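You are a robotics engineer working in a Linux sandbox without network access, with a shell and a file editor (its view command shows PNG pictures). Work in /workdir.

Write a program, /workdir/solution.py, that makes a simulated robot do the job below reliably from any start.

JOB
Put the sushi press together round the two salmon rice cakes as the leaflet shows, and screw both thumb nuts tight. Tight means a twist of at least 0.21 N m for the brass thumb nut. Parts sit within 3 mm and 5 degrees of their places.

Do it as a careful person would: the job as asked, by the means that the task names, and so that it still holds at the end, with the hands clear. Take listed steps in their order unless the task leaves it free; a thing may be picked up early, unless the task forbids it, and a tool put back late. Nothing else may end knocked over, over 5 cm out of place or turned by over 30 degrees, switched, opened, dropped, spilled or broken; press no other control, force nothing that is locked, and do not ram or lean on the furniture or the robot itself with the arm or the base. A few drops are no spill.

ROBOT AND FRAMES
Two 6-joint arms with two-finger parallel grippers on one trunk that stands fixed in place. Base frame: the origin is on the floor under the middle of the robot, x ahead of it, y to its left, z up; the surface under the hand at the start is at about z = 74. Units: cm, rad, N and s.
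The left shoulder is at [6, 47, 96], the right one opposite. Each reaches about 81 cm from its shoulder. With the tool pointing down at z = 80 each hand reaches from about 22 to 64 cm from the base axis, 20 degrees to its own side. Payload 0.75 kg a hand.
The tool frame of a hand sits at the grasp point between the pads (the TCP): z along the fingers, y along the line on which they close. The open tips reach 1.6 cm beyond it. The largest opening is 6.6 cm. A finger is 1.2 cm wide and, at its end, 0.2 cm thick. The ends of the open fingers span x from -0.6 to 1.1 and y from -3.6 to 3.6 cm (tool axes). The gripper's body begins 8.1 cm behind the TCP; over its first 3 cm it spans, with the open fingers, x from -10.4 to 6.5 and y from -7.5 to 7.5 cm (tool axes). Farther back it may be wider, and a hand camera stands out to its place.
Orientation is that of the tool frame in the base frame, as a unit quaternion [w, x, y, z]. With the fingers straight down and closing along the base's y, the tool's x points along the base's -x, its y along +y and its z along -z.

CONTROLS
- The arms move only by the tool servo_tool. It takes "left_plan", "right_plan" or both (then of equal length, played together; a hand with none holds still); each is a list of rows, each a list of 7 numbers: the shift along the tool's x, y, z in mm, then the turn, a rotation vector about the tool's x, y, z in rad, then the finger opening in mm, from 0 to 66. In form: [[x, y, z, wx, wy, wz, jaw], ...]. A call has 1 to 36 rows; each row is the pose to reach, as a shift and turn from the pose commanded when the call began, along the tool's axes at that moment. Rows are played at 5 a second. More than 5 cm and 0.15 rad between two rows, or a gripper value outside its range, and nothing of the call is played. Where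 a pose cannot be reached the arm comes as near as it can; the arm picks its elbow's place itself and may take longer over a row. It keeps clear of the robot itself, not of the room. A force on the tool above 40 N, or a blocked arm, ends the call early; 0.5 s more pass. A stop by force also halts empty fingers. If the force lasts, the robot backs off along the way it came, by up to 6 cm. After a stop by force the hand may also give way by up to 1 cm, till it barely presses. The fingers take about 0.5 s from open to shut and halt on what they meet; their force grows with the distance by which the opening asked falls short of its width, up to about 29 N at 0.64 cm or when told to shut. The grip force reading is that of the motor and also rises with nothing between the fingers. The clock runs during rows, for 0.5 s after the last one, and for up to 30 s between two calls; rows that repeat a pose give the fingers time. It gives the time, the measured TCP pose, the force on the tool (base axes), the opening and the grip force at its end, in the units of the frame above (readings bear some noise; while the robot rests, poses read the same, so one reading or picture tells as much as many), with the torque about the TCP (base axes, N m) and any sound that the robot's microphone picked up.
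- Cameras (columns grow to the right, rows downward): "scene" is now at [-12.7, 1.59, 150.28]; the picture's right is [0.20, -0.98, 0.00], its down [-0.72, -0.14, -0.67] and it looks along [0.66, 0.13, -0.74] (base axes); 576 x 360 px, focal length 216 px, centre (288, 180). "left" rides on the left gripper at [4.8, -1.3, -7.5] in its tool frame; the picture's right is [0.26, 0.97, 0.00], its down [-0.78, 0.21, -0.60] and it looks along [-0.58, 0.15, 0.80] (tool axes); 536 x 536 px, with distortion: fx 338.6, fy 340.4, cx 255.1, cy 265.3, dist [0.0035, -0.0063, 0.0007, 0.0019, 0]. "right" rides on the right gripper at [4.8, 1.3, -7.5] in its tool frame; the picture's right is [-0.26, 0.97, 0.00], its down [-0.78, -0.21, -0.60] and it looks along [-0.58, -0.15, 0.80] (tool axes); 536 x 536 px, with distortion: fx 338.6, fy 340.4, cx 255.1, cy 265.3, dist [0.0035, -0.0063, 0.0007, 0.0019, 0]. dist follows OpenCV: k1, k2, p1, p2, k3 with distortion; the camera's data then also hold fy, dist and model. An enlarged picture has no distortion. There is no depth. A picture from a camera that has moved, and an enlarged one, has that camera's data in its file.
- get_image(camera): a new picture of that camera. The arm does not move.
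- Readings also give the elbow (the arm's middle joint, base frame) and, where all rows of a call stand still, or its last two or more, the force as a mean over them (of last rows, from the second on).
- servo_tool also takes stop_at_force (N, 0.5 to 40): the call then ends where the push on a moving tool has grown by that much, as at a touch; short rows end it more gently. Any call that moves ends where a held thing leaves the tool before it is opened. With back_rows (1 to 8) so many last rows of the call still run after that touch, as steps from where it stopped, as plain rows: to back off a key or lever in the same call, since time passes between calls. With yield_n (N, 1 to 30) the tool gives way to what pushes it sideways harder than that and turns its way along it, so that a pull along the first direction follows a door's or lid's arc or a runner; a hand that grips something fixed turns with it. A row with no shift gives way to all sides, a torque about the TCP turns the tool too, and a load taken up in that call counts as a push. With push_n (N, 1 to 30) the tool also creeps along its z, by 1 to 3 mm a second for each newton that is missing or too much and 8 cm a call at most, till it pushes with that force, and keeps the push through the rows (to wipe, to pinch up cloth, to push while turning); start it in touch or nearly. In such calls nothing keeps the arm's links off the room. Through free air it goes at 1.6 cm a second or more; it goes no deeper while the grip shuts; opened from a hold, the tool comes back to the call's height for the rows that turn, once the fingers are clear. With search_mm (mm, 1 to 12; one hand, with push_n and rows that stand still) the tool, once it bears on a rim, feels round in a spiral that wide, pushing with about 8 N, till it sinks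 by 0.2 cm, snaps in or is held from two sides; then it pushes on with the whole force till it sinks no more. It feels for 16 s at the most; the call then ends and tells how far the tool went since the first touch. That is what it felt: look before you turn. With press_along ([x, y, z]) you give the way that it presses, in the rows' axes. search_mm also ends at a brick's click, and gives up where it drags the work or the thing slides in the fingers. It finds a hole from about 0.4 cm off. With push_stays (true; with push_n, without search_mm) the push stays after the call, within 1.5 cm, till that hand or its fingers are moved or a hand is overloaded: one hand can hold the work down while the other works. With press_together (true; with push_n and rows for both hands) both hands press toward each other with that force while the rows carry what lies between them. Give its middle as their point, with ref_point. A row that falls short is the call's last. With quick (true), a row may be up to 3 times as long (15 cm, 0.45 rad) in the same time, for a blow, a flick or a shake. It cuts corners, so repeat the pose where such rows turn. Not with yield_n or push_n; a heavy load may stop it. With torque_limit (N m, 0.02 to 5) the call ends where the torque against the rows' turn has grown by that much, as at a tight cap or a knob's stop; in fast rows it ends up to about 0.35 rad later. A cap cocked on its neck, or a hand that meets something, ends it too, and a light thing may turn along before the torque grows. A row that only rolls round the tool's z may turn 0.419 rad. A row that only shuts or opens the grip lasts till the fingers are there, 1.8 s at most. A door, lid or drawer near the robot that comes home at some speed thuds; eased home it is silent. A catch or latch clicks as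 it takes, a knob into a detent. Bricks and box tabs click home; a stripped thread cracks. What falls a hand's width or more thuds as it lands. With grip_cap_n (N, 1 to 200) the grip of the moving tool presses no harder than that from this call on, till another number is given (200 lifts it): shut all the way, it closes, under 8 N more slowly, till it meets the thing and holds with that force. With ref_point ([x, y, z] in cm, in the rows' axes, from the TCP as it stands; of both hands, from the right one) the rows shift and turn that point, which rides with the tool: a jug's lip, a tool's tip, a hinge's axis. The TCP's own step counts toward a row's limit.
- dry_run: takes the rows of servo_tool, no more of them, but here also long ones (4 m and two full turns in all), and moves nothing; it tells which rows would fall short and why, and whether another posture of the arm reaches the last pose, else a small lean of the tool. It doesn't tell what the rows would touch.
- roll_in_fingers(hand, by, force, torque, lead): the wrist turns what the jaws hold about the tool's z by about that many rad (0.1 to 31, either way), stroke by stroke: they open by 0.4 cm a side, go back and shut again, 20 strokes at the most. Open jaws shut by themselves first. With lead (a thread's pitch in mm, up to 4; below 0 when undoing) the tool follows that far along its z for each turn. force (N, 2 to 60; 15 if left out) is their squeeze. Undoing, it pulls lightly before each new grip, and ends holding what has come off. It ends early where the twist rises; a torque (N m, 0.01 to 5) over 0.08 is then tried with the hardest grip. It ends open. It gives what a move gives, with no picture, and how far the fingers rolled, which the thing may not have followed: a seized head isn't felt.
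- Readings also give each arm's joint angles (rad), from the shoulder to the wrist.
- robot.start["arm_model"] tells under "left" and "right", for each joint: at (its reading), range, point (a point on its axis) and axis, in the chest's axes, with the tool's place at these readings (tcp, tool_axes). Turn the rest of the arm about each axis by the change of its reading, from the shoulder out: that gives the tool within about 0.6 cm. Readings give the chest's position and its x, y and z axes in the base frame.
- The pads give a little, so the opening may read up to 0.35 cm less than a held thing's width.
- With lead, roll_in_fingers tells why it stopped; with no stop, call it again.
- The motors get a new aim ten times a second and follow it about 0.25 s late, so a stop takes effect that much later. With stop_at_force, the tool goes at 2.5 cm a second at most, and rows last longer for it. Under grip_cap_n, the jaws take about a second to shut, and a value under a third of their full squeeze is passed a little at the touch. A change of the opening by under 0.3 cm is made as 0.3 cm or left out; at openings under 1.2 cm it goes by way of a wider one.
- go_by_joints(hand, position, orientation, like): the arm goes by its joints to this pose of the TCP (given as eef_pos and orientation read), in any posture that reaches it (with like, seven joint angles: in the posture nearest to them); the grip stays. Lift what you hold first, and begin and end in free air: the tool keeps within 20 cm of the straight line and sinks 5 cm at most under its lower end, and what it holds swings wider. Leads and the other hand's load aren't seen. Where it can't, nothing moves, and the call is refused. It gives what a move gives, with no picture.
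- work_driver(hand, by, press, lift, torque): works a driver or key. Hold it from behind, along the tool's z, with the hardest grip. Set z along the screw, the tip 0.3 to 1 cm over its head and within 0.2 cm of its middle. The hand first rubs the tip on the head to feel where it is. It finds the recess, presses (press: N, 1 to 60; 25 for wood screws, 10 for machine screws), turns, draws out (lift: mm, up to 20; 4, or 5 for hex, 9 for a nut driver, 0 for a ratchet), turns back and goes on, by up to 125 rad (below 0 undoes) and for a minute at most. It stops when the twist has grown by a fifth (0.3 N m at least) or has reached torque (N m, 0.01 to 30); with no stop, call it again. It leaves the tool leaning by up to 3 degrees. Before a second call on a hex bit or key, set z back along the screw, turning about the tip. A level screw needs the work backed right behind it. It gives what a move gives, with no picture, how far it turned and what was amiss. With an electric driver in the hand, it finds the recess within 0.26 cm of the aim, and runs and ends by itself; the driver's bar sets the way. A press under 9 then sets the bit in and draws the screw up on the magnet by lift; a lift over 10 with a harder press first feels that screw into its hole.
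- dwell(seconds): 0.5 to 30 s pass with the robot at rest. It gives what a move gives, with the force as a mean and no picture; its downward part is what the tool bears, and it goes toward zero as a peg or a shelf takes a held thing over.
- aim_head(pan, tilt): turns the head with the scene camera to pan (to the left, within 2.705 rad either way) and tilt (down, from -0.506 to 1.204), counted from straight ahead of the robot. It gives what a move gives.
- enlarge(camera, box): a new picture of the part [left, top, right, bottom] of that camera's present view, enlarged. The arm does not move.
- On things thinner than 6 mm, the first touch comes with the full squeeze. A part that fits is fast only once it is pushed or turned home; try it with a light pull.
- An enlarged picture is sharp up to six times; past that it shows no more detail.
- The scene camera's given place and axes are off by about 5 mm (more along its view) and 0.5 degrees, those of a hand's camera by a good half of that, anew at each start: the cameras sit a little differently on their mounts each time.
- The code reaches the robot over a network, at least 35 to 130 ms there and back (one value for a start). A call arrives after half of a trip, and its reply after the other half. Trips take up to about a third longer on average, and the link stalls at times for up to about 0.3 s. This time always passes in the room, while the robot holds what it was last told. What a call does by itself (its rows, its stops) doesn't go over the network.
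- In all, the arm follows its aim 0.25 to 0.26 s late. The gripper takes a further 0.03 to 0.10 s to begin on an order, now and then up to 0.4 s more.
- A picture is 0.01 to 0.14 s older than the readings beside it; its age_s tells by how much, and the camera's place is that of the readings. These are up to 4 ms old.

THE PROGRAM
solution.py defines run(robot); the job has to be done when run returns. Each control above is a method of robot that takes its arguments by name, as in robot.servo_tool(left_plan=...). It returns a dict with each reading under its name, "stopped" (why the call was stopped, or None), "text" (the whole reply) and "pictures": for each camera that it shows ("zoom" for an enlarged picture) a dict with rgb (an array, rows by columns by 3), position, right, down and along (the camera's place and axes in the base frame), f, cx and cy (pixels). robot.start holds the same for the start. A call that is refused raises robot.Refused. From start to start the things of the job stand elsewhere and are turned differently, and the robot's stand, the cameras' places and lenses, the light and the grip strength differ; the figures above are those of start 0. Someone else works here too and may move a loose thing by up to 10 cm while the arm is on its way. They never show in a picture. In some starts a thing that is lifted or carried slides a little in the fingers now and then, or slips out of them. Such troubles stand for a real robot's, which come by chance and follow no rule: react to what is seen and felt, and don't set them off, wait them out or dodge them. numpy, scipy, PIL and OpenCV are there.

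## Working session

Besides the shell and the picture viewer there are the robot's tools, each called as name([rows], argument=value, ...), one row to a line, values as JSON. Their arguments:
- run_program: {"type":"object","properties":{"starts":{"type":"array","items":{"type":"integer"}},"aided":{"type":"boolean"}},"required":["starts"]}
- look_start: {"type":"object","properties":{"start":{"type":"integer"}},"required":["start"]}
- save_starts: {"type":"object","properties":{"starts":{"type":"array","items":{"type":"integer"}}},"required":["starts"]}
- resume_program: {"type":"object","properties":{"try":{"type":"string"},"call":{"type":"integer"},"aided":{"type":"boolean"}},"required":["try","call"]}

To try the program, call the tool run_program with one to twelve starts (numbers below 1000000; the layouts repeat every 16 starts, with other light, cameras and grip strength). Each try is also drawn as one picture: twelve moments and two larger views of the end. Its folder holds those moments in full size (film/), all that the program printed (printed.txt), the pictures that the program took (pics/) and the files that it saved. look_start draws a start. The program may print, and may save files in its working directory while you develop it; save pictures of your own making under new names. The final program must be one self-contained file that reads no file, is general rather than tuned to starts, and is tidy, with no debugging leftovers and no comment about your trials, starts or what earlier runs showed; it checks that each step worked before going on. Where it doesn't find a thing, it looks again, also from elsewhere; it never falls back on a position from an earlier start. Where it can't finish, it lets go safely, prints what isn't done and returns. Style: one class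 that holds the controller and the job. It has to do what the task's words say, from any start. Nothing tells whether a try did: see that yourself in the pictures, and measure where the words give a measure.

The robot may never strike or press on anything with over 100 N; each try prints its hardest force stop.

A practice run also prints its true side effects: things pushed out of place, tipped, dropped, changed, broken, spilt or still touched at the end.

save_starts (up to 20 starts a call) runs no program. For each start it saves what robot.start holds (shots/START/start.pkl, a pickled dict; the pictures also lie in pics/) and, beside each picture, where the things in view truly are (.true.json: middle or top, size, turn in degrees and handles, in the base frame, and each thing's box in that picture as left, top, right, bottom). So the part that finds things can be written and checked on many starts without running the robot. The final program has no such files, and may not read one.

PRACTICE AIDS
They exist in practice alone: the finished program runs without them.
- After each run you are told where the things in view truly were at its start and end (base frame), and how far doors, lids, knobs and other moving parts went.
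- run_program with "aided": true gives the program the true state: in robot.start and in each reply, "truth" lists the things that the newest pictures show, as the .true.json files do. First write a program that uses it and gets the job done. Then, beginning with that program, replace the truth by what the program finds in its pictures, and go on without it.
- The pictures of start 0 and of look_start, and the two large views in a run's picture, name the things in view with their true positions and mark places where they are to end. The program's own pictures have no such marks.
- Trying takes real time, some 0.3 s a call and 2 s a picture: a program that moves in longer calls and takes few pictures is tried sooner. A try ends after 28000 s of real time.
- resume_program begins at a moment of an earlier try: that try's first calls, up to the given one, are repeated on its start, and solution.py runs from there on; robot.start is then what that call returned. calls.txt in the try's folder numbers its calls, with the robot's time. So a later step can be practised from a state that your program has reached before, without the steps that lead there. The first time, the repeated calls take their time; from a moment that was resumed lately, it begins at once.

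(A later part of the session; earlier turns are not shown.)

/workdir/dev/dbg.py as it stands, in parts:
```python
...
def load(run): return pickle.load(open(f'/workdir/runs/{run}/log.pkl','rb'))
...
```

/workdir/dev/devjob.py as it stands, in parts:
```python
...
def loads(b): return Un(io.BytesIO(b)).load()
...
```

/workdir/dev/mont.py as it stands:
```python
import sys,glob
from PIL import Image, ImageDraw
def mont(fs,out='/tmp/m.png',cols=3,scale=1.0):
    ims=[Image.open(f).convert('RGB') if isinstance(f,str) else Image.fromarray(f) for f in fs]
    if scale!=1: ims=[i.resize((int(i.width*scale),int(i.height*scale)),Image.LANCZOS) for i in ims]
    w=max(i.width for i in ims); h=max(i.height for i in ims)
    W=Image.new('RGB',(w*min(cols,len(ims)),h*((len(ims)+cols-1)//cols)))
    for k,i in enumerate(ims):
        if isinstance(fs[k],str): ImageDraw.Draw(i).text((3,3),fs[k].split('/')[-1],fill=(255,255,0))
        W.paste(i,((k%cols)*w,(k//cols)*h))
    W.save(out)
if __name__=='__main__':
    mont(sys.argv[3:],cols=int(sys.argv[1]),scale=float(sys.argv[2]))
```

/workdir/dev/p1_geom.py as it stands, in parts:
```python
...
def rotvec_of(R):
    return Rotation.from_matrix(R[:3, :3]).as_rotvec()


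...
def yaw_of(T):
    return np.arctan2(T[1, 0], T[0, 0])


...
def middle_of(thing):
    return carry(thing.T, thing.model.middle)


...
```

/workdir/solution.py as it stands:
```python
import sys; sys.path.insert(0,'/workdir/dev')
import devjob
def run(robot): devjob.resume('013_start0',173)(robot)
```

```bash
cd /workdir/runs/015_start0; python3 ../../dev/mont.py 1 1 ov/0255_look.jpg ov/0262_look.jpg; grep '^\[2\(5[0-9]\|6[0-6]\)' notes.txt | grep mv | cut -c1-150
```

```text
[251 t=338 w=44]    mv r 1 want [-0.29 -0.02 -0.92] err [ 0.03 -0.09 -0.26] [-0.   0.1 -0.2] F [-3. -7. -1.]
[252 t=338 w=44]    mv r 1 want [-0.03  0.09  0.  ] err [-0.01 -0.   -0.03] [-0.   0.1 -0.2] F [-4. -8. -1.]
[256 t=340 w=46]    mv r 1 want [ 0.02  0.   -0.3 ] err [-0.    0.11  0.  ] [-0.  -0.2  0.1] F [-3. -7. -0.]
[257 t=340 w=46]    mv r 1 want [ 0.   -0.11 -0.3 ] err [-0.04  0.02 -0.01] [-0.1 -0.1 -0.1] F [0. 3. 0.]
[258 t=341 w=47]    mv r 1 want [ 0.04 -0.02 -0.3 ] err [ 0.03  0.07 -0.11] [ 0.2 -0.   0.1] F [-1. -1.  0.]
[259 t=342 w=47]    mv r 1 want [-0.03 -0.07  0.  ] err [ 0.01 -0.05 -0.16] [-0.1  0.2  0. ] F [-2. -3. -1.]
[263 t=343 w=49]    mv r 1 want [-0.1   0.04  0.  ] err [-0.07 -0.07 -0.37] [-0.2  0.4  0. ] F [ 3.  9. -2.]
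[264 t=344 w=49]    mv r 1 want [0.07 0.07 0.36] err [-0.06 -0.13 -0.27] [-0.3  0.  -0.1] F [ 1.  5. -2.]
[265 t=345 w=50]    mv r 1 want [0.06 0.13 0.27] err [-0.07 -0.06 -0.06] [-0.1  0.   0. ] F [ 0.  1. -4.]
[266 t=346 w=50]    mv r 1 want [0.07 0.06 0.06] err [-0.11  0.09  0.09] [0.1 0.1 0. ] F [ 0.  0. -2.]
```

View /tmp/m.png

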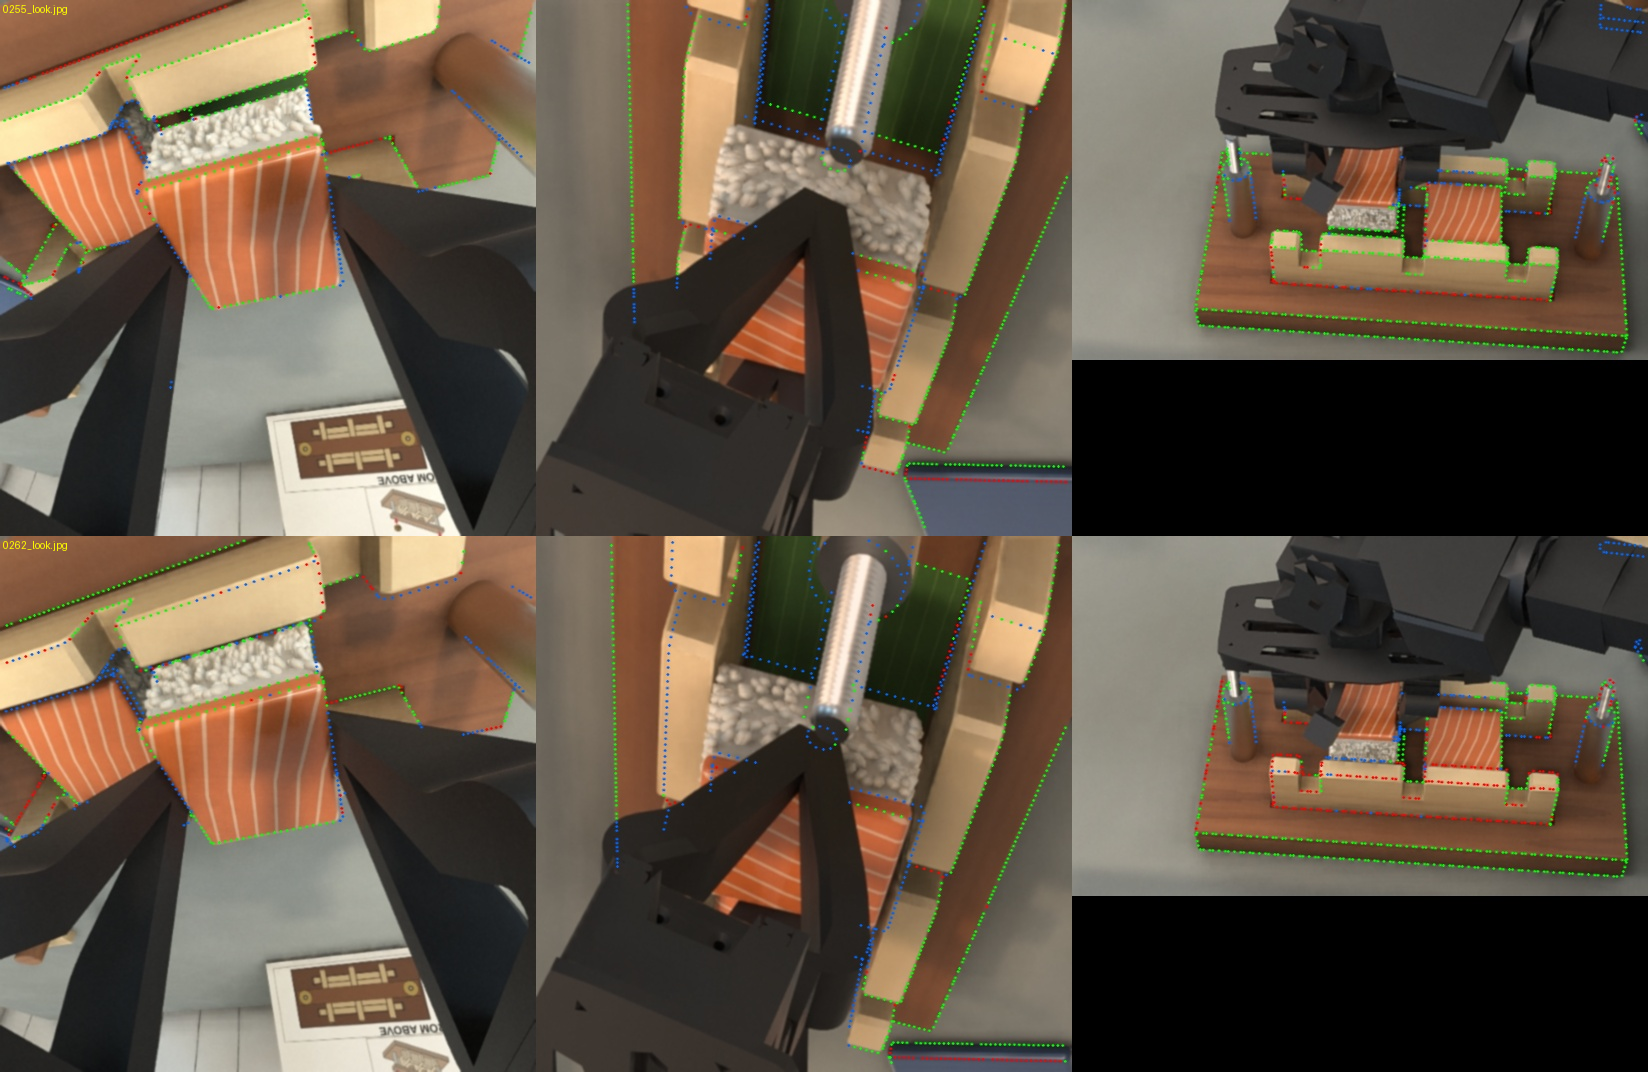

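```bash
cd /workdir/dev; cat > x_truth.py <<'EOF'
import json
def run(robot):
    r=robot.get_image(camera='scene')
    for t in r['truth']:
        if any(k in t['name'] for k in ('base','long','cake')): print(t['name'][:8],t['centre'],t['size'],t['yaw'],t['tilt'],t['foot_top_z'])
EOF
cp x_truth.py ../solution.py; python3 - <<'EOF'
from devjob import *
for n in (237,250,255,262):
    j=Record(**loads(pickle.load(open(f'/workdir/runs/015_start0/snap/{n}.pkl','rb'))[3]))
    b=[t for t in j.things if t.name=='base'][0]
    for c in j.things:
        if c is j.arms[1].load: print(n,middle_of(c)-b.T[:3,3],np.degrees(rotvec_of(c.T)),b.T[:3,3],np.degrees(yaw_of(b.T)),j.arms[1].hold[:3,3])
EOF
```

```text
250 [0.26 3.27 9.72] [ 1.61 -0.82  2.59] [32.18  1.95 74.  ] 90.95626072894848 [0.56 0.03 3.23]
255 [-0.07  3.2   8.5 ] [ 0.13 -0.06  0.75] [32.18  1.94 74.  ] 90.95403904532219 [0.55 0.04 3.24]
262 [0.02 3.16 7.3 ] [-0.02  0.97  1.06] [32.18  1.92 74.  ] 90.92730002958282 [0.56 0.05 3.27]
```

resume_program(try="015_start0", call=259, aided=true)

```text
start 0: the program ran to its end; ended at 342 s after 1 calls; force stops 0; side effects: press cake1 is still touched; picture: runs/016_start0/film.png
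truly, at the start (base frame, cm): sushi press base middle [56.8, 3.0, 80.3], turned -90.0 degrees; long slotted board middle [41.0, 29.4, 76.4], turned -117.0 degrees; salmon rice cake middle [42.7, -20.0, 76.4], turned -61.0 degrees; pressing block middle [55.6, -15.0, 75.8], turned -94.0 degrees; long slotted board middle [51.6, 31.5, 76.4], turned -92.0 degrees; salmon rice cake middle [46.1, -27.3, 76.4], turned -68.0 degrees; pressing block middle [55.6, -26.6, 75.8], turned -86.0 degrees; short slotted board middle [66.2, 41.6, 76.1], turned 10.0 degrees; short slotted board middle [60.9, 33.8, 76.1], turned 13.0 degrees; short slotted board middle [60.8, 28.1, 76.1], turned -3.0 degrees; clamp bar middle [42.5, 5.4, 74.8], turned -104.0 degrees; brass thumb nut middle [62.1, -17.7, 74.8], turned 89.0 degrees; brass thumb nut middle [64.9, -24.7, 74.8], turned 55.0 degrees; blue oblong platter middle [44.4, -23.7, 74.4], turned -65.0 degrees
truly, at the end (base frame, cm): sushi press base middle [32.1, 0.6, 80.3], turned -89.0 degrees; long slotted board middle [35.3, 0.7, 78.2], turned 91.0 degrees; salmon rice cake middle [32.1, -2.5, 78.0], turned -89.0 degrees; pressing block middle [55.6, -15.0, 75.8], turned -94.0 degrees; long slotted board middle [28.9, 0.6, 78.2], turned -89.0 degrees; salmon rice cake middle [31.7, 3.8, 82.0], turned -90.0 degrees; pressing block middle [55.6, -26.6, 75.8], turned -86.0 degrees; short slotted board middle [66.2, 41.6, 76.1], turned 10.0 degrees; short slotted board middle [60.9, 33.8, 76.1], turned 13.0 degrees; short slotted board middle [60.8, 28.1, 76.1], turned -3.0 degrees; clamp bar middle [48.7, 50.7, 74.8], turned 0.0 degrees; brass thumb nut middle [62.1, -17.7, 74.8], turned 89.0 degrees; brass thumb nut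 middle [64.9, -24.7, 74.8], turned 55.0 degrees; blue oblong platter middle [44.4, -23.7, 74.4], turned -65.0 degrees
sushi pr [32.1, 0.6, 80.3] [27.0, 12.0, 12.6] -89.0 0 [74.0, 86.6]
long slo [35.3, 0.7, 78.2] [17.6, 1.2, 4.8] 91.0 0 [75.8, 80.6]
salmon r [32.1, -2.5, 78.0] [4.7, 4.7, 3.2] -89.0 0 [76.4, 79.6]
long slo [28.9, 0.6, 78.2] [17.6, 1.2, 4.8] -89.0 0 [75.8, 80.6]
salmon r [31.7, 3.8, 82.0] [4.7, 4.7, 3.2] -90.0 8 [80.0, 83.9]
blue obl [44.4, -23.7, 74.4] [16.5, 7.8, 0.8] -65.0 0 [74.0, 74.8]
```

```bash
cd /workdir; ls; ls dev; wc -l dev/p*.py
```

```text
dev
pics
runs
shots
solution.py
start0
D.pkl
__pycache__
colfit.py
colours.pkl
dbg.py
devjob.py
dimfit.py
lib0.py
mont.py
nt.sh
old
p1_geom.py
p2_see.py
p3_find.py
p4_arm.py
p5_plan.py
p6_job.py
res.sh
t_find.py
t_map.py
t_plan.py
t_sim.py
x_an.py
x_cake.py
x_step.py
x_truth.py
  317 dev/p1_geom.py
  291 dev/p2_see.py
  126 dev/p3_find.py
  126 dev/p4_arm.py
  207 dev/p5_plan.py
  449 dev/p6_job.py
 1516 total
```

```bash
cd /workdir/dev; cat p1_geom.py
```

```text
"""Assembles the sushi press with two arms.

Every part has a small 3-D model. The head camera finds the parts, and the hand cameras refine their
poses by fitting the models' edges to the pictures. One hand carries a part while the other watches it,
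so that each part is lined up by what is seen and not by the joint readings. Units: cm, rad, N.
"""
from itertools import combinations, product
from types import SimpleNamespace as Record

import cv2
import numpy as np
from scipy.spatial import ConvexHull
from scipy.spatial.transform import Rotation

# ---------------------------------------------------------------- poses

TABLE_Z = 74.0
TABLE_FRONT = 22.5
X, Y, Z = np.eye(3)


def turn(rotvec):
    return cv2.Rodrigues(np.asarray(rotvec, float))[0]


def rotvec_of(R):
    return Rotation.from_matrix(R[:3, :3]).as_rotvec()


def pose(p=(0, 0, 0), R=None):
    T = np.eye(4)
    T[:3, 3] = p
    if R is not None:
        T[:3, :3] = R
    return T


def flat_pose(x, y, yaw, z=TABLE_Z):
    return pose((x, y, z), turn(Z * yaw))


def inverse(T):
    return pose(-T[:3, :3].T @ T[:3, 3], T[:3, :3].T)


def carry(T, points):
    return np.asarray(points) @ T[:3, :3].T + T[:3, 3]


def shifted(T, shift):
    return pose(T[:3, 3] + shift, T[:3, :3])


def nudged(T, step, pivot=None):
    """T turned about pivot (else its origin) by step[3:] and shifted by step[:3], in world axes."""
    R, pivot = turn(step[3:]), T[:3, 3] if pivot is None else pivot
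    return pose(pivot + R @ (T[:3, 3] - pivot) + step[:3], R @ T[:3, :3])


def difference(A, B):
    """The step that nudged() needs to bring B to A."""
    return np.r_[A[:3, 3] - B[:3, 3], rotvec_of(A[:3, :3] @ B[:3, :3].T)]


def line_of_poses(waypoints, step, swing=0.1):
    """Poses along straight lines between the waypoints, the first one left out."""
    poses = []
    for A, B in zip(waypoints, waypoints[1:]):
        whole = difference(B, A)
        count = int(np.ceil(max(length(whole[:3]) / step, length(whole[3:]) / swing) - 1e-6))
        poses += [nudged(A, whole * (i + 1) / count) for i in range(count)]
    return poses or [waypoints[-1]]


def yaw_of(T):
    return np.arctan2(T[1, 0], T[0, 0])


def wrap(angle, period=2 * np.pi):
    return (angle + period / 2) % period - period / 2


def unit(v):
    v = np.asarray(v, float)
    return v / np.maximum(np.linalg.norm(v, axis=-1, keepdims=True), 1e-9)


def length(v):
    return float(np.linalg.norm(v))


# ---------------------------------------------------------------- models

GREY, PINE, CHERRY, LEAF, SALMON, BLUE, BRASS, BLACK, PAPER, STEEL, RICE = range(11)
CORNER, MARK, BARREL = range(3)
MOST_PLANES = 14

BASE_TOP, GROOVE_Y, GROOVE_FLOOR, LEAF_X = 2.25, 3.2, 1.65, 3.2
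POST_X, POST_RADIUS, POST_SHOULDER, STUD_TOP = 11.21, 0.85, 9.25, 12.62
SLOT_X, BOARD_THICKNESS, LONG_HEIGHT, SHORT_HEIGHT = 6.4, 1.21, 4.79, 4.17
CAKE_SIDE, CAKE_HEIGHT, KNOB_RADIUS, BAR_WIDTH, BAR_HEIGHT = 4.7, 3.12, 1.29, 3.0, 1.58
NUT_RADIUS, NUT_HEIGHT = 1.46, 1.6
TIP_X, TIP_Z, FULL_OPENING = 0.39, 1.49, 6.6


def edge_rows(a, b, n1, n2, material, kind=CORNER, radius=0.0, beyond=-1):
    """Points along the edge a-b, with the two faces' normals (for a mark: the face's, and the way out)."""
    a, b = np.asarray(a, float), np.asarray(b, float)
    count = max(1, round(length(b - a) / 0.2))
    shares = (np.arange(count) + 0.5) / count
    rest = np.r_[unit(b - a), n1, n2, radius, kind, material, beyond, length(b - a) / count]
    return np.c_[a + shares[:, None] * (b - a), np.tile(rest, (count, 1))]


def sides(outline):
    """Start, end and outward normal of each side of an anticlockwise outline."""
    a = np.asarray(outline, float)
    b = np.roll(a, -1, axis=0)
    return a, b, unit(b - a)[:, ::-1] * [1, -1]


def oblong(x0, x1, y0, y1):
    return [(x0, y0), (x1, y0), (x1, y1), (x0, y1)]


def ring(x, radius, count):
    angles = np.arange(count) * 2 * np.pi / count
    return np.c_[x + radius * np.cos(angles), radius * np.sin(angles)]


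def hull(corners, material):
    """A convex solid: its planes, and its edges as two corners with the normals of the faces that meet there."""
    corners = np.asarray(corners, float)
    planes = np.unique(ConvexHull(corners).equations.round(6) + 0.0, axis=0) * [1, 1, 1, -1]
    touch = np.abs(corners @ planes[:, :3].T - planes[:, 3]) < 1e-3
    edges = [(corners[i], corners[j], *planes[touch[i] & touch[j], :3][:2])
             for i, j in combinations(range(len(corners)), 2) if np.sum(touch[i] & touch[j]) > 1]
    return Record(corners=corners, planes=planes, edges=edges, material=material)


def prism(outline, low, high, material, axes=(X, Y, Z)):
    flat = np.asarray(outline, float) @ axes[:2]
    return hull(np.r_[flat + low * axes[2], flat + high * axes[2]], material)


def prism_edges(outline, low, high, material, radius=0.0, axes=(X, Y, Z), upright=True):
    a, b, normals = (part @ axes[:2] for part in sides(outline))
    rows = []
    for i in range(len(a)):
        for level, cap in ((low, -axes[2]), (high, axes[2])):
            rows.append(edge_rows(a[i] + level * axes[2], b[i] + level * axes[2], cap, normals[i], material, radius=radius))
        if upright and normals[i - 1] @ (b[i] - a[i]) < 0:
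            rows.append(edge_rows(a[i] + low * axes[2], a[i] + high * axes[2], normals[i - 1], normals[i], material,
                                  radius=radius))
    return rows


def mark_edges(outline, level, material, beyond, face=Z):
    """The outline of a patch or a hole on a level face. A hole has the material of what lies beyond it."""
    return [edge_rows((*a, level), (*b, level), face, (*normal, 0), material, MARK, beyond=beyond)
            for a, b, normal in zip(*sides(outline))]


def barrel_edges(x, radius, low, high, material):
    return [edge_rows((x, 0, start), (x, 0, end), X, Y, material, BARREL, radius)
            for start, end in ((low, high), (high, low))]


def model(solids, edges=(), symmetry=np.pi):
    """Solids for hiding and touching, and edges for matching with pictures."""
    rows = np.concatenate([np.zeros((0, 17)), *edges])
    skin = np.concatenate([np.linspace(a, b, 2 + int(length(b - a) / 0.7)) for s in solids for a, b, *_ in s.edges])
    low, high = skin.min(axis=0), skin.max(axis=0)
    return Record(solids=solids, planes=np.array([np.resize(s.planes, (MOST_PLANES, 4)) for s in solids]),
                  materials=np.array([s.material for s in solids]), skin=np.unique(skin.round(2), axis=0),
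                  low=low, high=high, middle=(low + high) / 2, reach=length(high - low) / 2, symmetry=symmetry,
                  point=rows[:, 0:3], tangent=rows[:, 3:6], n1=rows[:, 6:9], n2=rows[:, 9:12], radius=rows[:, 12],
                  kind=rows[:, 13].astype(int), material=rows[:, 14].astype(int), beyond=rows[:, 15].astype(int),
                  span=rows[:, 16])


def base_model():
    plate = oblong(-13.5, 13.5, -6, 6)
    solids, edges = [prism(plate, 0, BASE_TOP, CHERRY)], prism_edges(plate, 0, BASE_TOP, CHERRY, 0.03)
    for side in (-1, 1):
        post, leaf = side * POST_X, oblong(side * LEAF_X - 2.4, side * LEAF_X + 2.4, -2.5, 2.5)
        solids += [prism(leaf, BASE_TOP - 0.2, BASE_TOP + 0.005, LEAF),
                   prism(ring(post, POST_RADIUS, 8), BASE_TOP, POST_SHOULDER, STEEL),
                   prism(ring(post, 0.38, 8), POST_SHOULDER, STUD_TOP, STEEL)]
        edges += mark_edges(leaf, BASE_TOP, LEAF, CHERRY)
        edges += mark_edges(oblong(-8.9, 8.9, side * GROOVE_Y - 0.64, side * GROOVE_Y + 0.64), BASE_TOP, CHERRY, CHERRY)
        edges += barrel_edges(post, POST_RADIUS, BASE_TOP + 1, POST_SHOULDER, STEEL)
        edges += barrel_edges(post, 0.37, POST_SHOULDER + 0.3, STUD_TOP - 0.2, STEEL)
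        edges += prism_edges(ring(post, POST_RADIUS, 16), 0, POST_SHOULDER, STEEL, upright=False)[1::2]
        edges += prism_edges(ring(post, 0.26, 12), 0, STUD_TOP, STEEL, upright=False)[1::2]
    return model(solids, edges)


def board_model(half, height, slots, depth, slots_up):
    axes, slot, chamfer, thick = (X, Z, Y), 0.655, 0.16, BOARD_THICKNESS / 2
    outline, ends = [(-half, 0), (half, 0), (half, height)], [half]
    for x in sorted(slots, reverse=True):
        outline += [(x + slot + chamfer, height), (x + slot, height - chamfer), (x + slot, height - depth),
                    (x - slot, height - depth), (x - slot, height - chamfer), (x - slot - chamfer, height)]
        ends += [x + slot, x - slot]
    outline.append((-half, height))
    ends.append(-half)
    pieces = [oblong(-half, half, 0, height - depth)]
    pieces += [oblong(ends[i + 1], ends[i], 0, height) for i in range(0, len(ends), 2)]
    if not slots_up:
        outline, *pieces = ([(x, height - z) for x, z in reversed(shape)] for shape in [outline, *pieces])
    return model([prism(piece, -thick, thick, PINE, axes) for piece in pieces],
                 prism_edges(outline, -thick, thick, PINE, 0.04, axes))


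def bar_model():
    plank = oblong(-13, 13, -BAR_WIDTH / 2, BAR_WIDTH / 2)
    edges = prism_edges(plank, 0, BAR_HEIGHT, CHERRY, 0.03)
    for x, (level, face) in product((-POST_X, POST_X), ((0, -Z), (BAR_HEIGHT, Z))):
        edges += mark_edges(ring(x, 0.48, 16), level, CHERRY, CHERRY, face)
    return model([prism(plank, 0, BAR_HEIGHT, CHERRY)], edges)


def block_model():
    square, plate, top = oblong(-2.5, 2.5, -2.5, 2.5), 1.19, 3.5
    return model([prism(square, 0, plate, PINE), prism(ring(0, KNOB_RADIUS, 12), plate, top, CHERRY)],
                 prism_edges(square, 0, plate, PINE, 0.04) + barrel_edges(0, KNOB_RADIUS, plate, top - 0.1, CHERRY)
                 + prism_edges(ring(0, KNOB_RADIUS, 32), plate, top, CHERRY, 0.03, upright=False), np.pi / 2)


def cake_model(squash=(0, 0)):
    x, y = (CAKE_SIDE - np.asarray(squash)) / 2
    rice, salmon, level = oblong(-x, x, -y, y), oblong(-x - 0.04, x + 0.04, -y - 0.04, y + 0.04), 2.65
    return model([prism(rice, 0, level, RICE), prism(salmon, level, CAKE_HEIGHT, SALMON)],
                 prism_edges(salmon, level, CAKE_HEIGHT, SALMON, 0.15) + prism_edges(rice, 0, level, RICE)[0::3], np.pi / 2)


def nut_model():
    boss = 0.3
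    return model([prism(ring(0, NUT_RADIUS, 12), 0, NUT_HEIGHT, BRASS)],
                 prism_edges(ring(0, NUT_RADIUS, 36), boss, NUT_HEIGHT, BRASS, upright=False)
                 + barrel_edges(0, NUT_RADIUS, boss, NUT_HEIGHT, BRASS)
                 + mark_edges(ring(0, 0.4, 16), NUT_HEIGHT, BRASS, BRASS), 0.0)


def finger_model(side):
    """A wedge in the tool's frame, with the inside of its tip at y = 0."""
    def section(back):
        return [(x, side * y, TIP_Z - back) for x in (TIP_X - 0.495 - 0.36 * back, TIP_X + 0.495 + 0.188 * back)
                for y in (0.1 * back, 0.176 + 0.484 * back)]

    root = [(x, side * y, TIP_Z - 9) for x in (-3, 3) for y in (0.9, 2.7)]
    return model([hull(section(0) + section(4.8), BLACK), hull(section(4.8) + root, BLACK)],
                 [edge_rows(*edge, BLACK) for edge in hull(section(0) + section(2.5), BLACK).edges
                  if max(edge[0][2], edge[1][2]) > 0])


def palm_model():
    boxes = [(-2.6, 2.6, -7.5, 7.5, -11.3, -7.8), (-3.6, 3.2, -3.2, 3.2, -22, -10), (-11, -3, -2.3, 2.3, -14.7, -9.3),
             (2, 6.6, -2.2, 2.2, -10, -7.6)]
    return model([prism(oblong(*box[:4]), *box[4:], BLACK) for box in boxes])


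def plain_model(outline, low, high, material, radius=0.0, axes=(X, Y, Z)):
    return model([prism(outline, low, high, material, axes)], prism_edges(outline, low, high, material, radius, axes))


MODELS = {
    "base": base_model(), "bar": bar_model(), "block": block_model(), "cake": cake_model(), "nut": nut_model(),
    "long board": board_model(8.78, LONG_HEIGHT, (-SLOT_X, 0, SLOT_X), 2.18, True),
    "short board": board_model(5.37, SHORT_HEIGHT, (-GROOVE_Y, GROOVE_Y), 2.12, False),
    "platter": plain_model(oblong(-8.25, 8.25, -3.9, 3.9), 0, 0.8, BLUE, 0.15),
    "leaflet": plain_model([(-9.65, 0), (9.65, 0), (0, 26.5)], -21, 21, PAPER, axes=(Y, Z, X)),
    "finger+": finger_model(1), "finger-": finger_model(-1), "palm": palm_model(),
}


def new_thing(name, T, trusted=True):
    """Only the edges of trusted things are matched with pictures; the others just hide what is behind them."""
    return Record(name=name, model=MODELS[name], T=T, trusted=trusted, seat=None, support=0.0, seen=0)


def middle_of(thing):
    return carry(thing.T, thing.model.middle)


def gripper_things(T, opening):
    return [new_thing(name, T @ pose(Y * side * opening / 2), False)
            for name, side in (("finger+", 1), ("finger-", -1), ("palm", 0))]


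def bulk(things):
    """The things as one obstacle: points on their edges, and the planes of their solids."""
    planes = []
    for thing in things:
        normals = thing.model.planes[..., :3] @ thing.T[:3, :3].T
        planes.append(np.dstack([normals, thing.model.planes[..., 3] + normals @ thing.T[:3, 3]]))
    corners = [carry(thing.T, solid.corners) for thing in things for solid in thing.model.solids]
    return Record(points=np.concatenate([carry(thing.T, thing.model.skin) for thing in things]),
                  planes=np.concatenate(planes), low=np.array([c.min(axis=0) for c in corners]),
                  high=np.array([c.max(axis=0) for c in corners]))


def gap_to_points(body, points, far):
    gap = far
    points = points[np.all((points > body.low.min(axis=0) - far) & (points < body.high.max(axis=0) + far), axis=1)]
    if len(points):
        for i in np.flatnonzero(np.all((body.low < points.max(axis=0) + far) & (body.high > points.min(axis=0) - far), axis=1)):
            gap = min(gap, np.min(np.max(body.planes[i, :, :3] @ points.T - body.planes[i, :, 3:], axis=0)))
    return gap


def gap_between(mover, T, fixed, far=3.0, table=True):
    """The least distance, up to far, from a bulk at pose T to a fixed bulk and the table."""
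    points = carry(T, mover.points)
    gap = min(gap_to_points(fixed, points, far), gap_to_points(mover, carry(inverse(T), fixed.points), far))
    return min(gap, points[:, 2].min() - TABLE_Z) if table else gap
```

```bash
cd /workdir/dev; cat p2_see.py
```

```text
from p1_geom import *  # DEV
# ---------------------------------------------------------------- pictures

# For each colour: mean, spread and correlations of log(R/G), log(B/G) and log brightness, against the table's grey.
COLOURS = {
    GREY: ((0.0, 0.0, -0.1), (0.03, 0.03, 0.25), (-0.5, 0.0, 0.0)),
    PINE: ((0.14, -0.21, 0.0), (0.035, 0.048, 0.35), (-0.6, -0.25, 0.4)),
    CHERRY: ((0.36, -0.24, -0.5), (0.055, 0.055, 0.32), (-0.65, 0.05, 0.25)),
    LEAF: ((-0.38, -0.6, -0.38), (0.07, 0.09, 0.25), (0.6, 0.2, 0.2)),
    SALMON: ((0.47, -0.34, 0.04), (0.11, 0.11, 0.18), (-0.88, -0.6, 0.55)),
    BLUE: ((-0.15, 0.27, -0.62), (0.06, 0.06, 0.28), (-0.8, 0.3, -0.25)),
    BRASS: ((0.17, -0.52, -0.38), (0.04, 0.1, 0.33), (-0.5, 0.2, 0.1)),
    BLACK: ((0.01, 0.0, -1.2), (0.05, 0.045, 0.27), (-0.4, 0.0, 0.0)),
    PAPER: ((0.03, -0.01, 0.38), (0.03, 0.03, 0.11), (-0.5, 0.0, 0.0)),
}
# The colours in which each material may show.
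LOOKS = {m: [m] for m in COLOURS} | {GREY: [GREY, PAPER], STEEL: [GREY, PAPER, BLACK], RICE: [GREY, PAPER]}


def colour_features(rgb, white):
    logs = np.log(rgb / np.float32(white) + np.float32(0.04))
    return np.stack([logs[..., 0] - logs[..., 1], logs[..., 2] - logs[..., 1], logs.mean(axis=-1)], axis=-1)


def colour_odds(rgb, white):
    """How well each pixel suits each material, from 0 to 1."""
    features = np.ascontiguousarray(colour_features(rgb, white).reshape(-1, 3).T)
    odds = np.empty((len(COLOURS), features.shape[1]), np.float32)
    for colour, (mean, spread, (a, b, c)) in COLOURS.items():
        covariance = np.outer(spread, spread) * [[1, a, b], [a, 1, c], [b, c, 1]]
        whiten = np.linalg.inv(np.linalg.cholesky(covariance)).astype(np.float32)
        off = whiten @ (features - np.float32(mean)[:, None])
        odds[colour] = np.linalg.det(whiten) * (1 + np.sum(off * off, axis=0) / 8) ** -5.5
    odds /= odds.sum(axis=0) + 1e-5
    return np.array([odds[LOOKS[m]].sum(axis=0) for m in range(len(LOOKS))]).reshape(-1, *rgb.shape[:2])


def nearest_rotation(columns):
    u, _, vt = np.linalg.svd(np.array(columns).T)
    return u @ vt


def camera_pose(picture):
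    return pose(picture["position"], nearest_rotation([picture["right"], picture["down"], picture["along"]]))


def new_view(picture, camera):
    """A picture freed of distortion. camera.T is where it is believed to have been taken from."""
    K = np.array([[picture["f"], 0, picture["cx"]], [0, picture.get("fy", picture["f"]), picture["cy"]], [0, 0, 1]])
    rgb = picture["rgb"].astype(np.float32)
    if np.any(picture.get("dist", 0)):
        maps = cv2.initUndistortRectifyMap(K, np.array(picture["dist"], float), None, K, rgb.shape[1::-1], cv2.CV_32FC1)
        rgb = cv2.remap(rgb, *maps, cv2.INTER_LINEAR, borderMode=cv2.BORDER_REPLICATE)
    return Record(camera=camera, focal=np.diag(K)[:2], centre=K[:2, 2] - 0.5, size=np.array(rgb.shape[1::-1]),
                  rgb=cv2.GaussianBlur(rgb, (0, 0), 0.7), odds=None)


def project(view, points):
    """Pixels and depths of world points."""
    local = (points - view.camera.T[:3, 3]) @ view.camera.T[:3, :3]
    return local[..., :2] / np.maximum(local[..., 2:], 0.5) * view.focal + view.centre, local[..., 2]


def rays(view, pixels):
    local = (np.asarray(pixels, float) - view.centre) / view.focal
    return np.concatenate([local, np.ones_like(local[..., :1])], axis=-1) @ view.camera.T[:3, :3].T


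def on_level(view, pixels, z):
    eye, way = view.camera.T[:3, 3], rays(view, pixels)
    return eye + way * ((z - eye[2]) / np.minimum(way[..., 2:], -1e-3))


def in_picture(view, pixels, margin=0):
    return np.all((pixels >= margin) & (pixels <= view.size - 1 - margin), axis=-1)


def odds_at(view, material, pixels):
    at = np.clip(np.rint(pixels), 0, view.size - 1).astype(int)
    return view.odds[material, at[..., 1], at[..., 0]]


def table_white(view, things, known=None):
    """The colour of the bare table in this picture, or the known one where too little of it shows."""
    grid = np.stack(np.meshgrid(np.arange(4, view.size[0], 12), np.arange(4, view.size[1], 12)), axis=-1).reshape(-1, 2)
    spots = on_level(view, grid, TABLE_Z)
    bare = (spots[:, 0] > TABLE_FRONT + 2) & (spots[:, 0] < 80) & (np.abs(spots[:, 1]) < 55)
    bare &= np.isinf(first_hit(view.camera.T[:3, 3], spots, things)[0])
    seen = view.rgb[grid[bare, 1], grid[bare, 0]]
    if known is None:
        known = np.median(seen[seen.sum(axis=1) > 0.6 * np.percentile(seen.sum(axis=1), 75)], axis=0)
    white = known
    for tolerance in (0.15, 0.08):
        features = colour_features(seen, white)
        like = (np.abs(features[:, :2]).max(axis=1) < tolerance) & (features[:, 2] > -0.5)
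        if like.sum() < 60:
            return known
        white = np.median(seen[like], axis=0)
    return white


def first_hit(eye, targets, things, inset=0.0):
    """Where each ray from eye through a target first meets a thing (1 is the target), and the material there."""
    nearest, material = np.full(len(targets), np.inf), np.full(len(targets), GREY)
    ways = unit(targets - eye)
    for thing in things:
        shape, middle = thing.model, middle_of(thing) - eye
        near = np.flatnonzero(middle @ middle - (ways @ middle) ** 2 < shape.reach ** 2)
        if not len(near):
            continue
        planes = shape.planes[:, :max(len(s.planes) for s in shape.solids)]
        rate = planes[..., :3] @ ((targets[near] - eye) @ thing.T[:3, :3]).T
        rate[np.abs(rate) < 1e-9] = 1e-9
        cross = (planes[..., 3] - inset - planes[..., :3] @ ((eye - thing.T[:3, 3]) @ thing.T[:3, :3]))[..., None] / rate
        enter, leave = np.where(rate < 0, cross, -np.inf).max(axis=1), np.where(rate > 0, cross, np.inf).min(axis=1)
        enter[(enter >= leave) | (enter < 0.05)] = np.inf
        which, reach = enter.argmin(axis=0), enter.min(axis=0)
        closer = reach < nearest[near]
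        nearest[near[closer]], material[near[closer]] = reach[closer], shape.materials[which[closer]]
    return nearest, material


def dot(a, b):
    return np.einsum("ij,ij->i", a, b)


def visible_edges(view, subjects, things, spacing=5.0):
    """Points on the edges of the subjects that should show, with the materials inside and outside of them."""
    def joined(key, convert=lambda thing, values: values):
        return np.concatenate([convert(thing, getattr(thing.model, key)) for thing in subjects])

    eye = view.camera.T[:3, 3]
    owner = np.repeat(np.arange(len(subjects)), [len(thing.model.point) for thing in subjects])
    point = joined("point", lambda thing, values: carry(thing.T, values))
    pixel, depth = project(view, point)
    ahead = (depth > 2) & in_picture(view, pixel, -20)
    owner, point = owner[ahead], point[ahead]
    tangent, n1, n2 = (joined(key, lambda thing, values: values @ thing.T[:3, :3].T)[ahead] for key in ("tangent", "n1", "n2"))
    radius, kind, material, beyond, span = (joined(key)[ahead] for key in ("radius", "kind", "material", "beyond", "span"))
    sight = unit(eye - point)
    face1, face2, bend = dot(n1, sight), dot(n2, sight), dot(n1, n2)
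    corner, mark, barrel = (kind == k for k in (CORNER, MARK, BARREL))
    crease = corner & (face1 > 0) & (face2 > 0)
    across = unit(np.cross(tangent, sight))
    lit = np.where((n1[:, 2] > n2[:, 2])[:, None], n2 - n1, n1 - n2)
    outward = np.where(mark[:, None], n2, np.where(crease[:, None], lit, n1 + n2))
    across *= np.where(barrel | (dot(across, outward) > 0), 1, -1)[:, None]
    point = point - (corner * radius / (1 + bend + 1e-6))[:, None] * (n1 + n2)
    point += radius[:, None] * np.where(crease[:, None], unit(n1 + n2), across)
    pixel, depth = project(view, point)
    run = project(view, point + tangent * span[:, None])[0] - pixel
    shown = barrel | (mark & (face1 > 0.15)) | (corner & (np.maximum(face1, face2) > 0))
    shown &= ~crease | ((np.minimum(face1, face2) > 0.15) & (bend < 0.5) & (material != BLACK))
    shown &= in_picture(view, pixel, 4)
    passed = np.floor(np.cumsum(np.linalg.norm(run, axis=1) * shown) / spacing)
    keep = np.flatnonzero(shown & (np.diff(passed, prepend=-1) > 0))
    keep = keep[first_hit(eye, point[keep], things, 0.06)[0] > 1 - 0.1 / depth[keep]]
    normal = unit(run[keep])[:, ::-1] * [1, -1]
    normal *= np.sign(dot(normal, project(view, point[keep] + 0.05 * across[keep])[0] - pixel[keep]))[:, None]
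    inside, outside = material[keep], first_hit(eye, eye + rays(view, pixel[keep] + 3 * normal), things)[1]
    outside = np.where(mark[keep], beyond[keep], np.where(crease[keep], inside, outside))
    step = np.where(mark[keep] & (inside == outside), 1, 0) - (crease & (np.abs(n1[:, 2] - n2[:, 2]) > 0.7))[keep]
    return Record(view=view, owner=owner[keep], point=point[keep], pixel=pixel[keep], normal=normal, inside=inside,
                  outside=outside, step=step, outline=(inside != outside) & (outside != BLACK) & (inside < STEEL))


def match_edges(edges, reach):
    """Gives each edge point the likeliest edge in the picture along its normal, and a weight for it."""
    view, steps = edges.view, np.arange(-reach - 4, reach + 5)
    line = (edges.pixel[:, None] + steps[:, None] * edges.normal[:, None]).astype(np.float32)
    colour = np.sqrt(cv2.remap(view.rgb, line[..., 0], line[..., 1], cv2.INTER_LINEAR, borderMode=cv2.BORDER_REPLICATE))
    slope = colour[:, 4:-2] - colour[:, 2:-4]
    brighter = slope.sum(axis=2) * edges.step[:, None]
    strength = np.where(edges.step[:, None] != 0, np.maximum(brighter, 0) / 3 ** 0.5, np.linalg.norm(slope, axis=2))
    own, other = odds_at(view, edges.inside[:, None], line), odds_at(view, edges.outside[:, None], line)
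    black = odds_at(view, BLACK, line) * ~np.isin(edges.inside, (STEEL, BLACK))[:, None]
    hole = (edges.step > 0)[:, None]
    own = np.where(hole, own + black, own)
    plain = (edges.outside == GREY)[:, None] & (edges.inside < STEEL)[:, None]
    other = np.where(plain, np.maximum(other, 0.5 * (1 - own) - 0.2 * black), other)
    suits = (own[:, :-8] + own[:, 1:-7] + own[:, 2:-6]) * (other[:, 6:-2] + other[:, 7:-1] + other[:, 8:]) / 9
    before, peak, after = strength[:, :-2], strength[:, 1:-1], strength[:, 2:]
    quality = (peak >= before) * (peak > after) * peak ** 2 / (peak ** 2 + 0.6 ** 2) * suits
    quality *= in_picture(view, line[:, 4:-4], 2) & (edges.outside != BLACK)[:, None]
    best = np.argmax(quality * np.sqrt(peak) * np.exp(-0.5 * (steps[4:-4] / (0.7 * reach)) ** 2), axis=1)
    at = (np.arange(len(best)), best)
    fraction = 0.5 * (before[at] - after[at]) / np.minimum(before[at] - 2 * peak[at] + after[at], -1e-6)
    edges.found = edges.pixel + (best - reach + np.clip(fraction, -0.5, 0.5))[:, None] * edges.normal
    edges.weight = np.where(quality[at] > 0.1, quality[at], 0) * np.where(edges.inside == edges.outside, 0.5, 1.0)
    edges.hidden = (black[:, reach:reach + 9].max(axis=1) > 0.6) & ~hole[:, 0]


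# ---------------------------------------------------------------- fitting models to pictures

def among(item, items):
    return any(item is other for other in items)


def without(items, *unwanted):
    return [item for item in items if not among(item, unwanted)]


def covariance_of(spread, axes=np.eye(3)):
    both = np.kron(np.eye(2), axes)
    return both @ np.diag(np.square(spread) + 1e-10) @ both.T


def on_table(shift, swing):
    return covariance_of([shift, shift, 0, 0, 0, swing])


def freedom(bodies, pivot, covariance):
    """Lets cameras and things move as one, about a pivot, by about as much as the covariance says."""
    return Record(bodies=bodies, pivot=np.array(pivot), covariance=covariance, total=np.zeros(6))


def use_freedom(free, step):
    for body in free.bodies:
        body.T = nudged(body.T, step, free.pivot + free.total[:3])
    free.total = free.total + step


def pixel_gain(edges, subjects, free, directions):
    """How far each edge point moves along a direction in the picture for each of a freedom's six steps."""
    view = edges.view
    pixel, depth = project(view, edges.point)
    gain = np.c_[directions * view.focal, -dot(directions, pixel - view.centre)] / depth[:, None] @ view.camera.T[:3, :3].T
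    sign = np.array([among(thing, free.bodies) for thing in subjects], float)[edges.owner] - among(view.camera, free.bodies)
    return sign[:, None] * np.c_[gain, np.cross(edges.point - free.pivot - free.total[:3], gain)]


def align_coarsely(views, subjects, things, free):
    """Searches one freedom for the step that lays the outlines best on their colours."""
    parts = []
    for view in views:
        edges = visible_edges(view, subjects, things, 9.0)
        gain = np.stack([pixel_gain(edges, subjects, free, np.tile(axis, (len(edges.point), 1))) for axis in np.eye(2)], axis=1)
        use = np.flatnonzero(edges.outline & gain.any(axis=(1, 2)))
        use = use[::1 + len(use) // 100]
        parts.append((view, edges.inside[use], edges.pixel[use], edges.normal[use], gain[use].reshape(-1, 6)))
    root, dice = np.linalg.cholesky(free.covariance), np.random.default_rng(0)
    best = np.zeros((1, 6))
    for scale, band in ((1.3, 7), (0.5, 5), (0.2, 4), (0.08, 3)):
        draws = np.r_[best, np.repeat(best, 600 // len(best), axis=0) + scale * dice.standard_normal((600, 6))]
        score = -0.5 * np.sum(draws ** 2, axis=1)
        for view, inside, pixel, normal, gain in parts:
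            at = pixel + (draws @ root.T @ gain.T).reshape(len(draws), -1, 2)
            contrast = odds_at(view, inside, at - band * normal) - odds_at(view, inside, at + band * normal)
            score += np.sum(contrast * in_picture(view, at), axis=1)
        best = draws[np.argsort(-score)[:6]]
    use_freedom(free, root @ best[0])


def fit(views, subjects, things, freedoms, reaches=(9, 6, 4, 3)):
    """Uses the freedoms to lay the subjects' edges on those in the pictures.

    Each subject gets .seen, the number of its outline points that should show, and .support, the share of them found.
    """
    stiffness = np.zeros((6 * len(freedoms),) * 2)
    for i, free in enumerate(freedoms):
        stiffness[6 * i:6 * i + 6, 6 * i:6 * i + 6] = np.linalg.inv(free.covariance)
    for reach in reaches:
        matches = [edges for edges in (visible_edges(view, subjects, things, 5.0 if reach < 6 else 8.0) for view in views)
                   if len(edges.point)]
        for edges in matches:
            match_edges(edges, reach)
            edges.gain = np.hstack([pixel_gain(edges, subjects, free, edges.normal) for free in freedoms])
            edges.noise = np.hypot(1.5, 0.06 * edges.view.focal[0] / project(edges.view, edges.point)[1])
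            edges.miss = edges.offset = dot(edges.found - edges.pixel, edges.normal)
        for scale in (0.6, 0.45, 0.35, 0.25):
            normal, pull = stiffness.copy(), -stiffness @ np.concatenate([free.total for free in freedoms])
            for edges in matches:
                tolerance = np.maximum(scale * reach, 0.6 * edges.noise)
                weighted = edges.gain.T * (edges.weight / (1 + (edges.miss / tolerance) ** 2) ** 2 / edges.noise ** 2)
                normal, pull = normal + weighted @ edges.gain, pull + weighted @ edges.offset
            step = np.linalg.solve(normal, pull)
            for edges in matches:
                edges.miss = edges.offset - edges.gain @ step
        for i, free in enumerate(freedoms):
            use_freedom(free, step[6 * i:6 * i + 6])
    remaining = np.linalg.inv(normal)
    for i, free in enumerate(freedoms):
        free.remaining = remaining[6 * i:6 * i + 6, 6 * i:6 * i + 6]
    found, expected = np.zeros((2, len(subjects)))
    for edges in matches:
        good = (edges.weight > 0.1) & (np.abs(edges.miss) < edges.noise)
        found += np.bincount(edges.owner, good & edges.outline, len(subjects))
        expected += np.bincount(edges.owner, (good | ~edges.hidden) & edges.outline, len(subjects))
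    for thing, hits, count in zip(subjects, found, expected):
        thing.seen, thing.support = count, hits / max(count, 1)
    return matches
```

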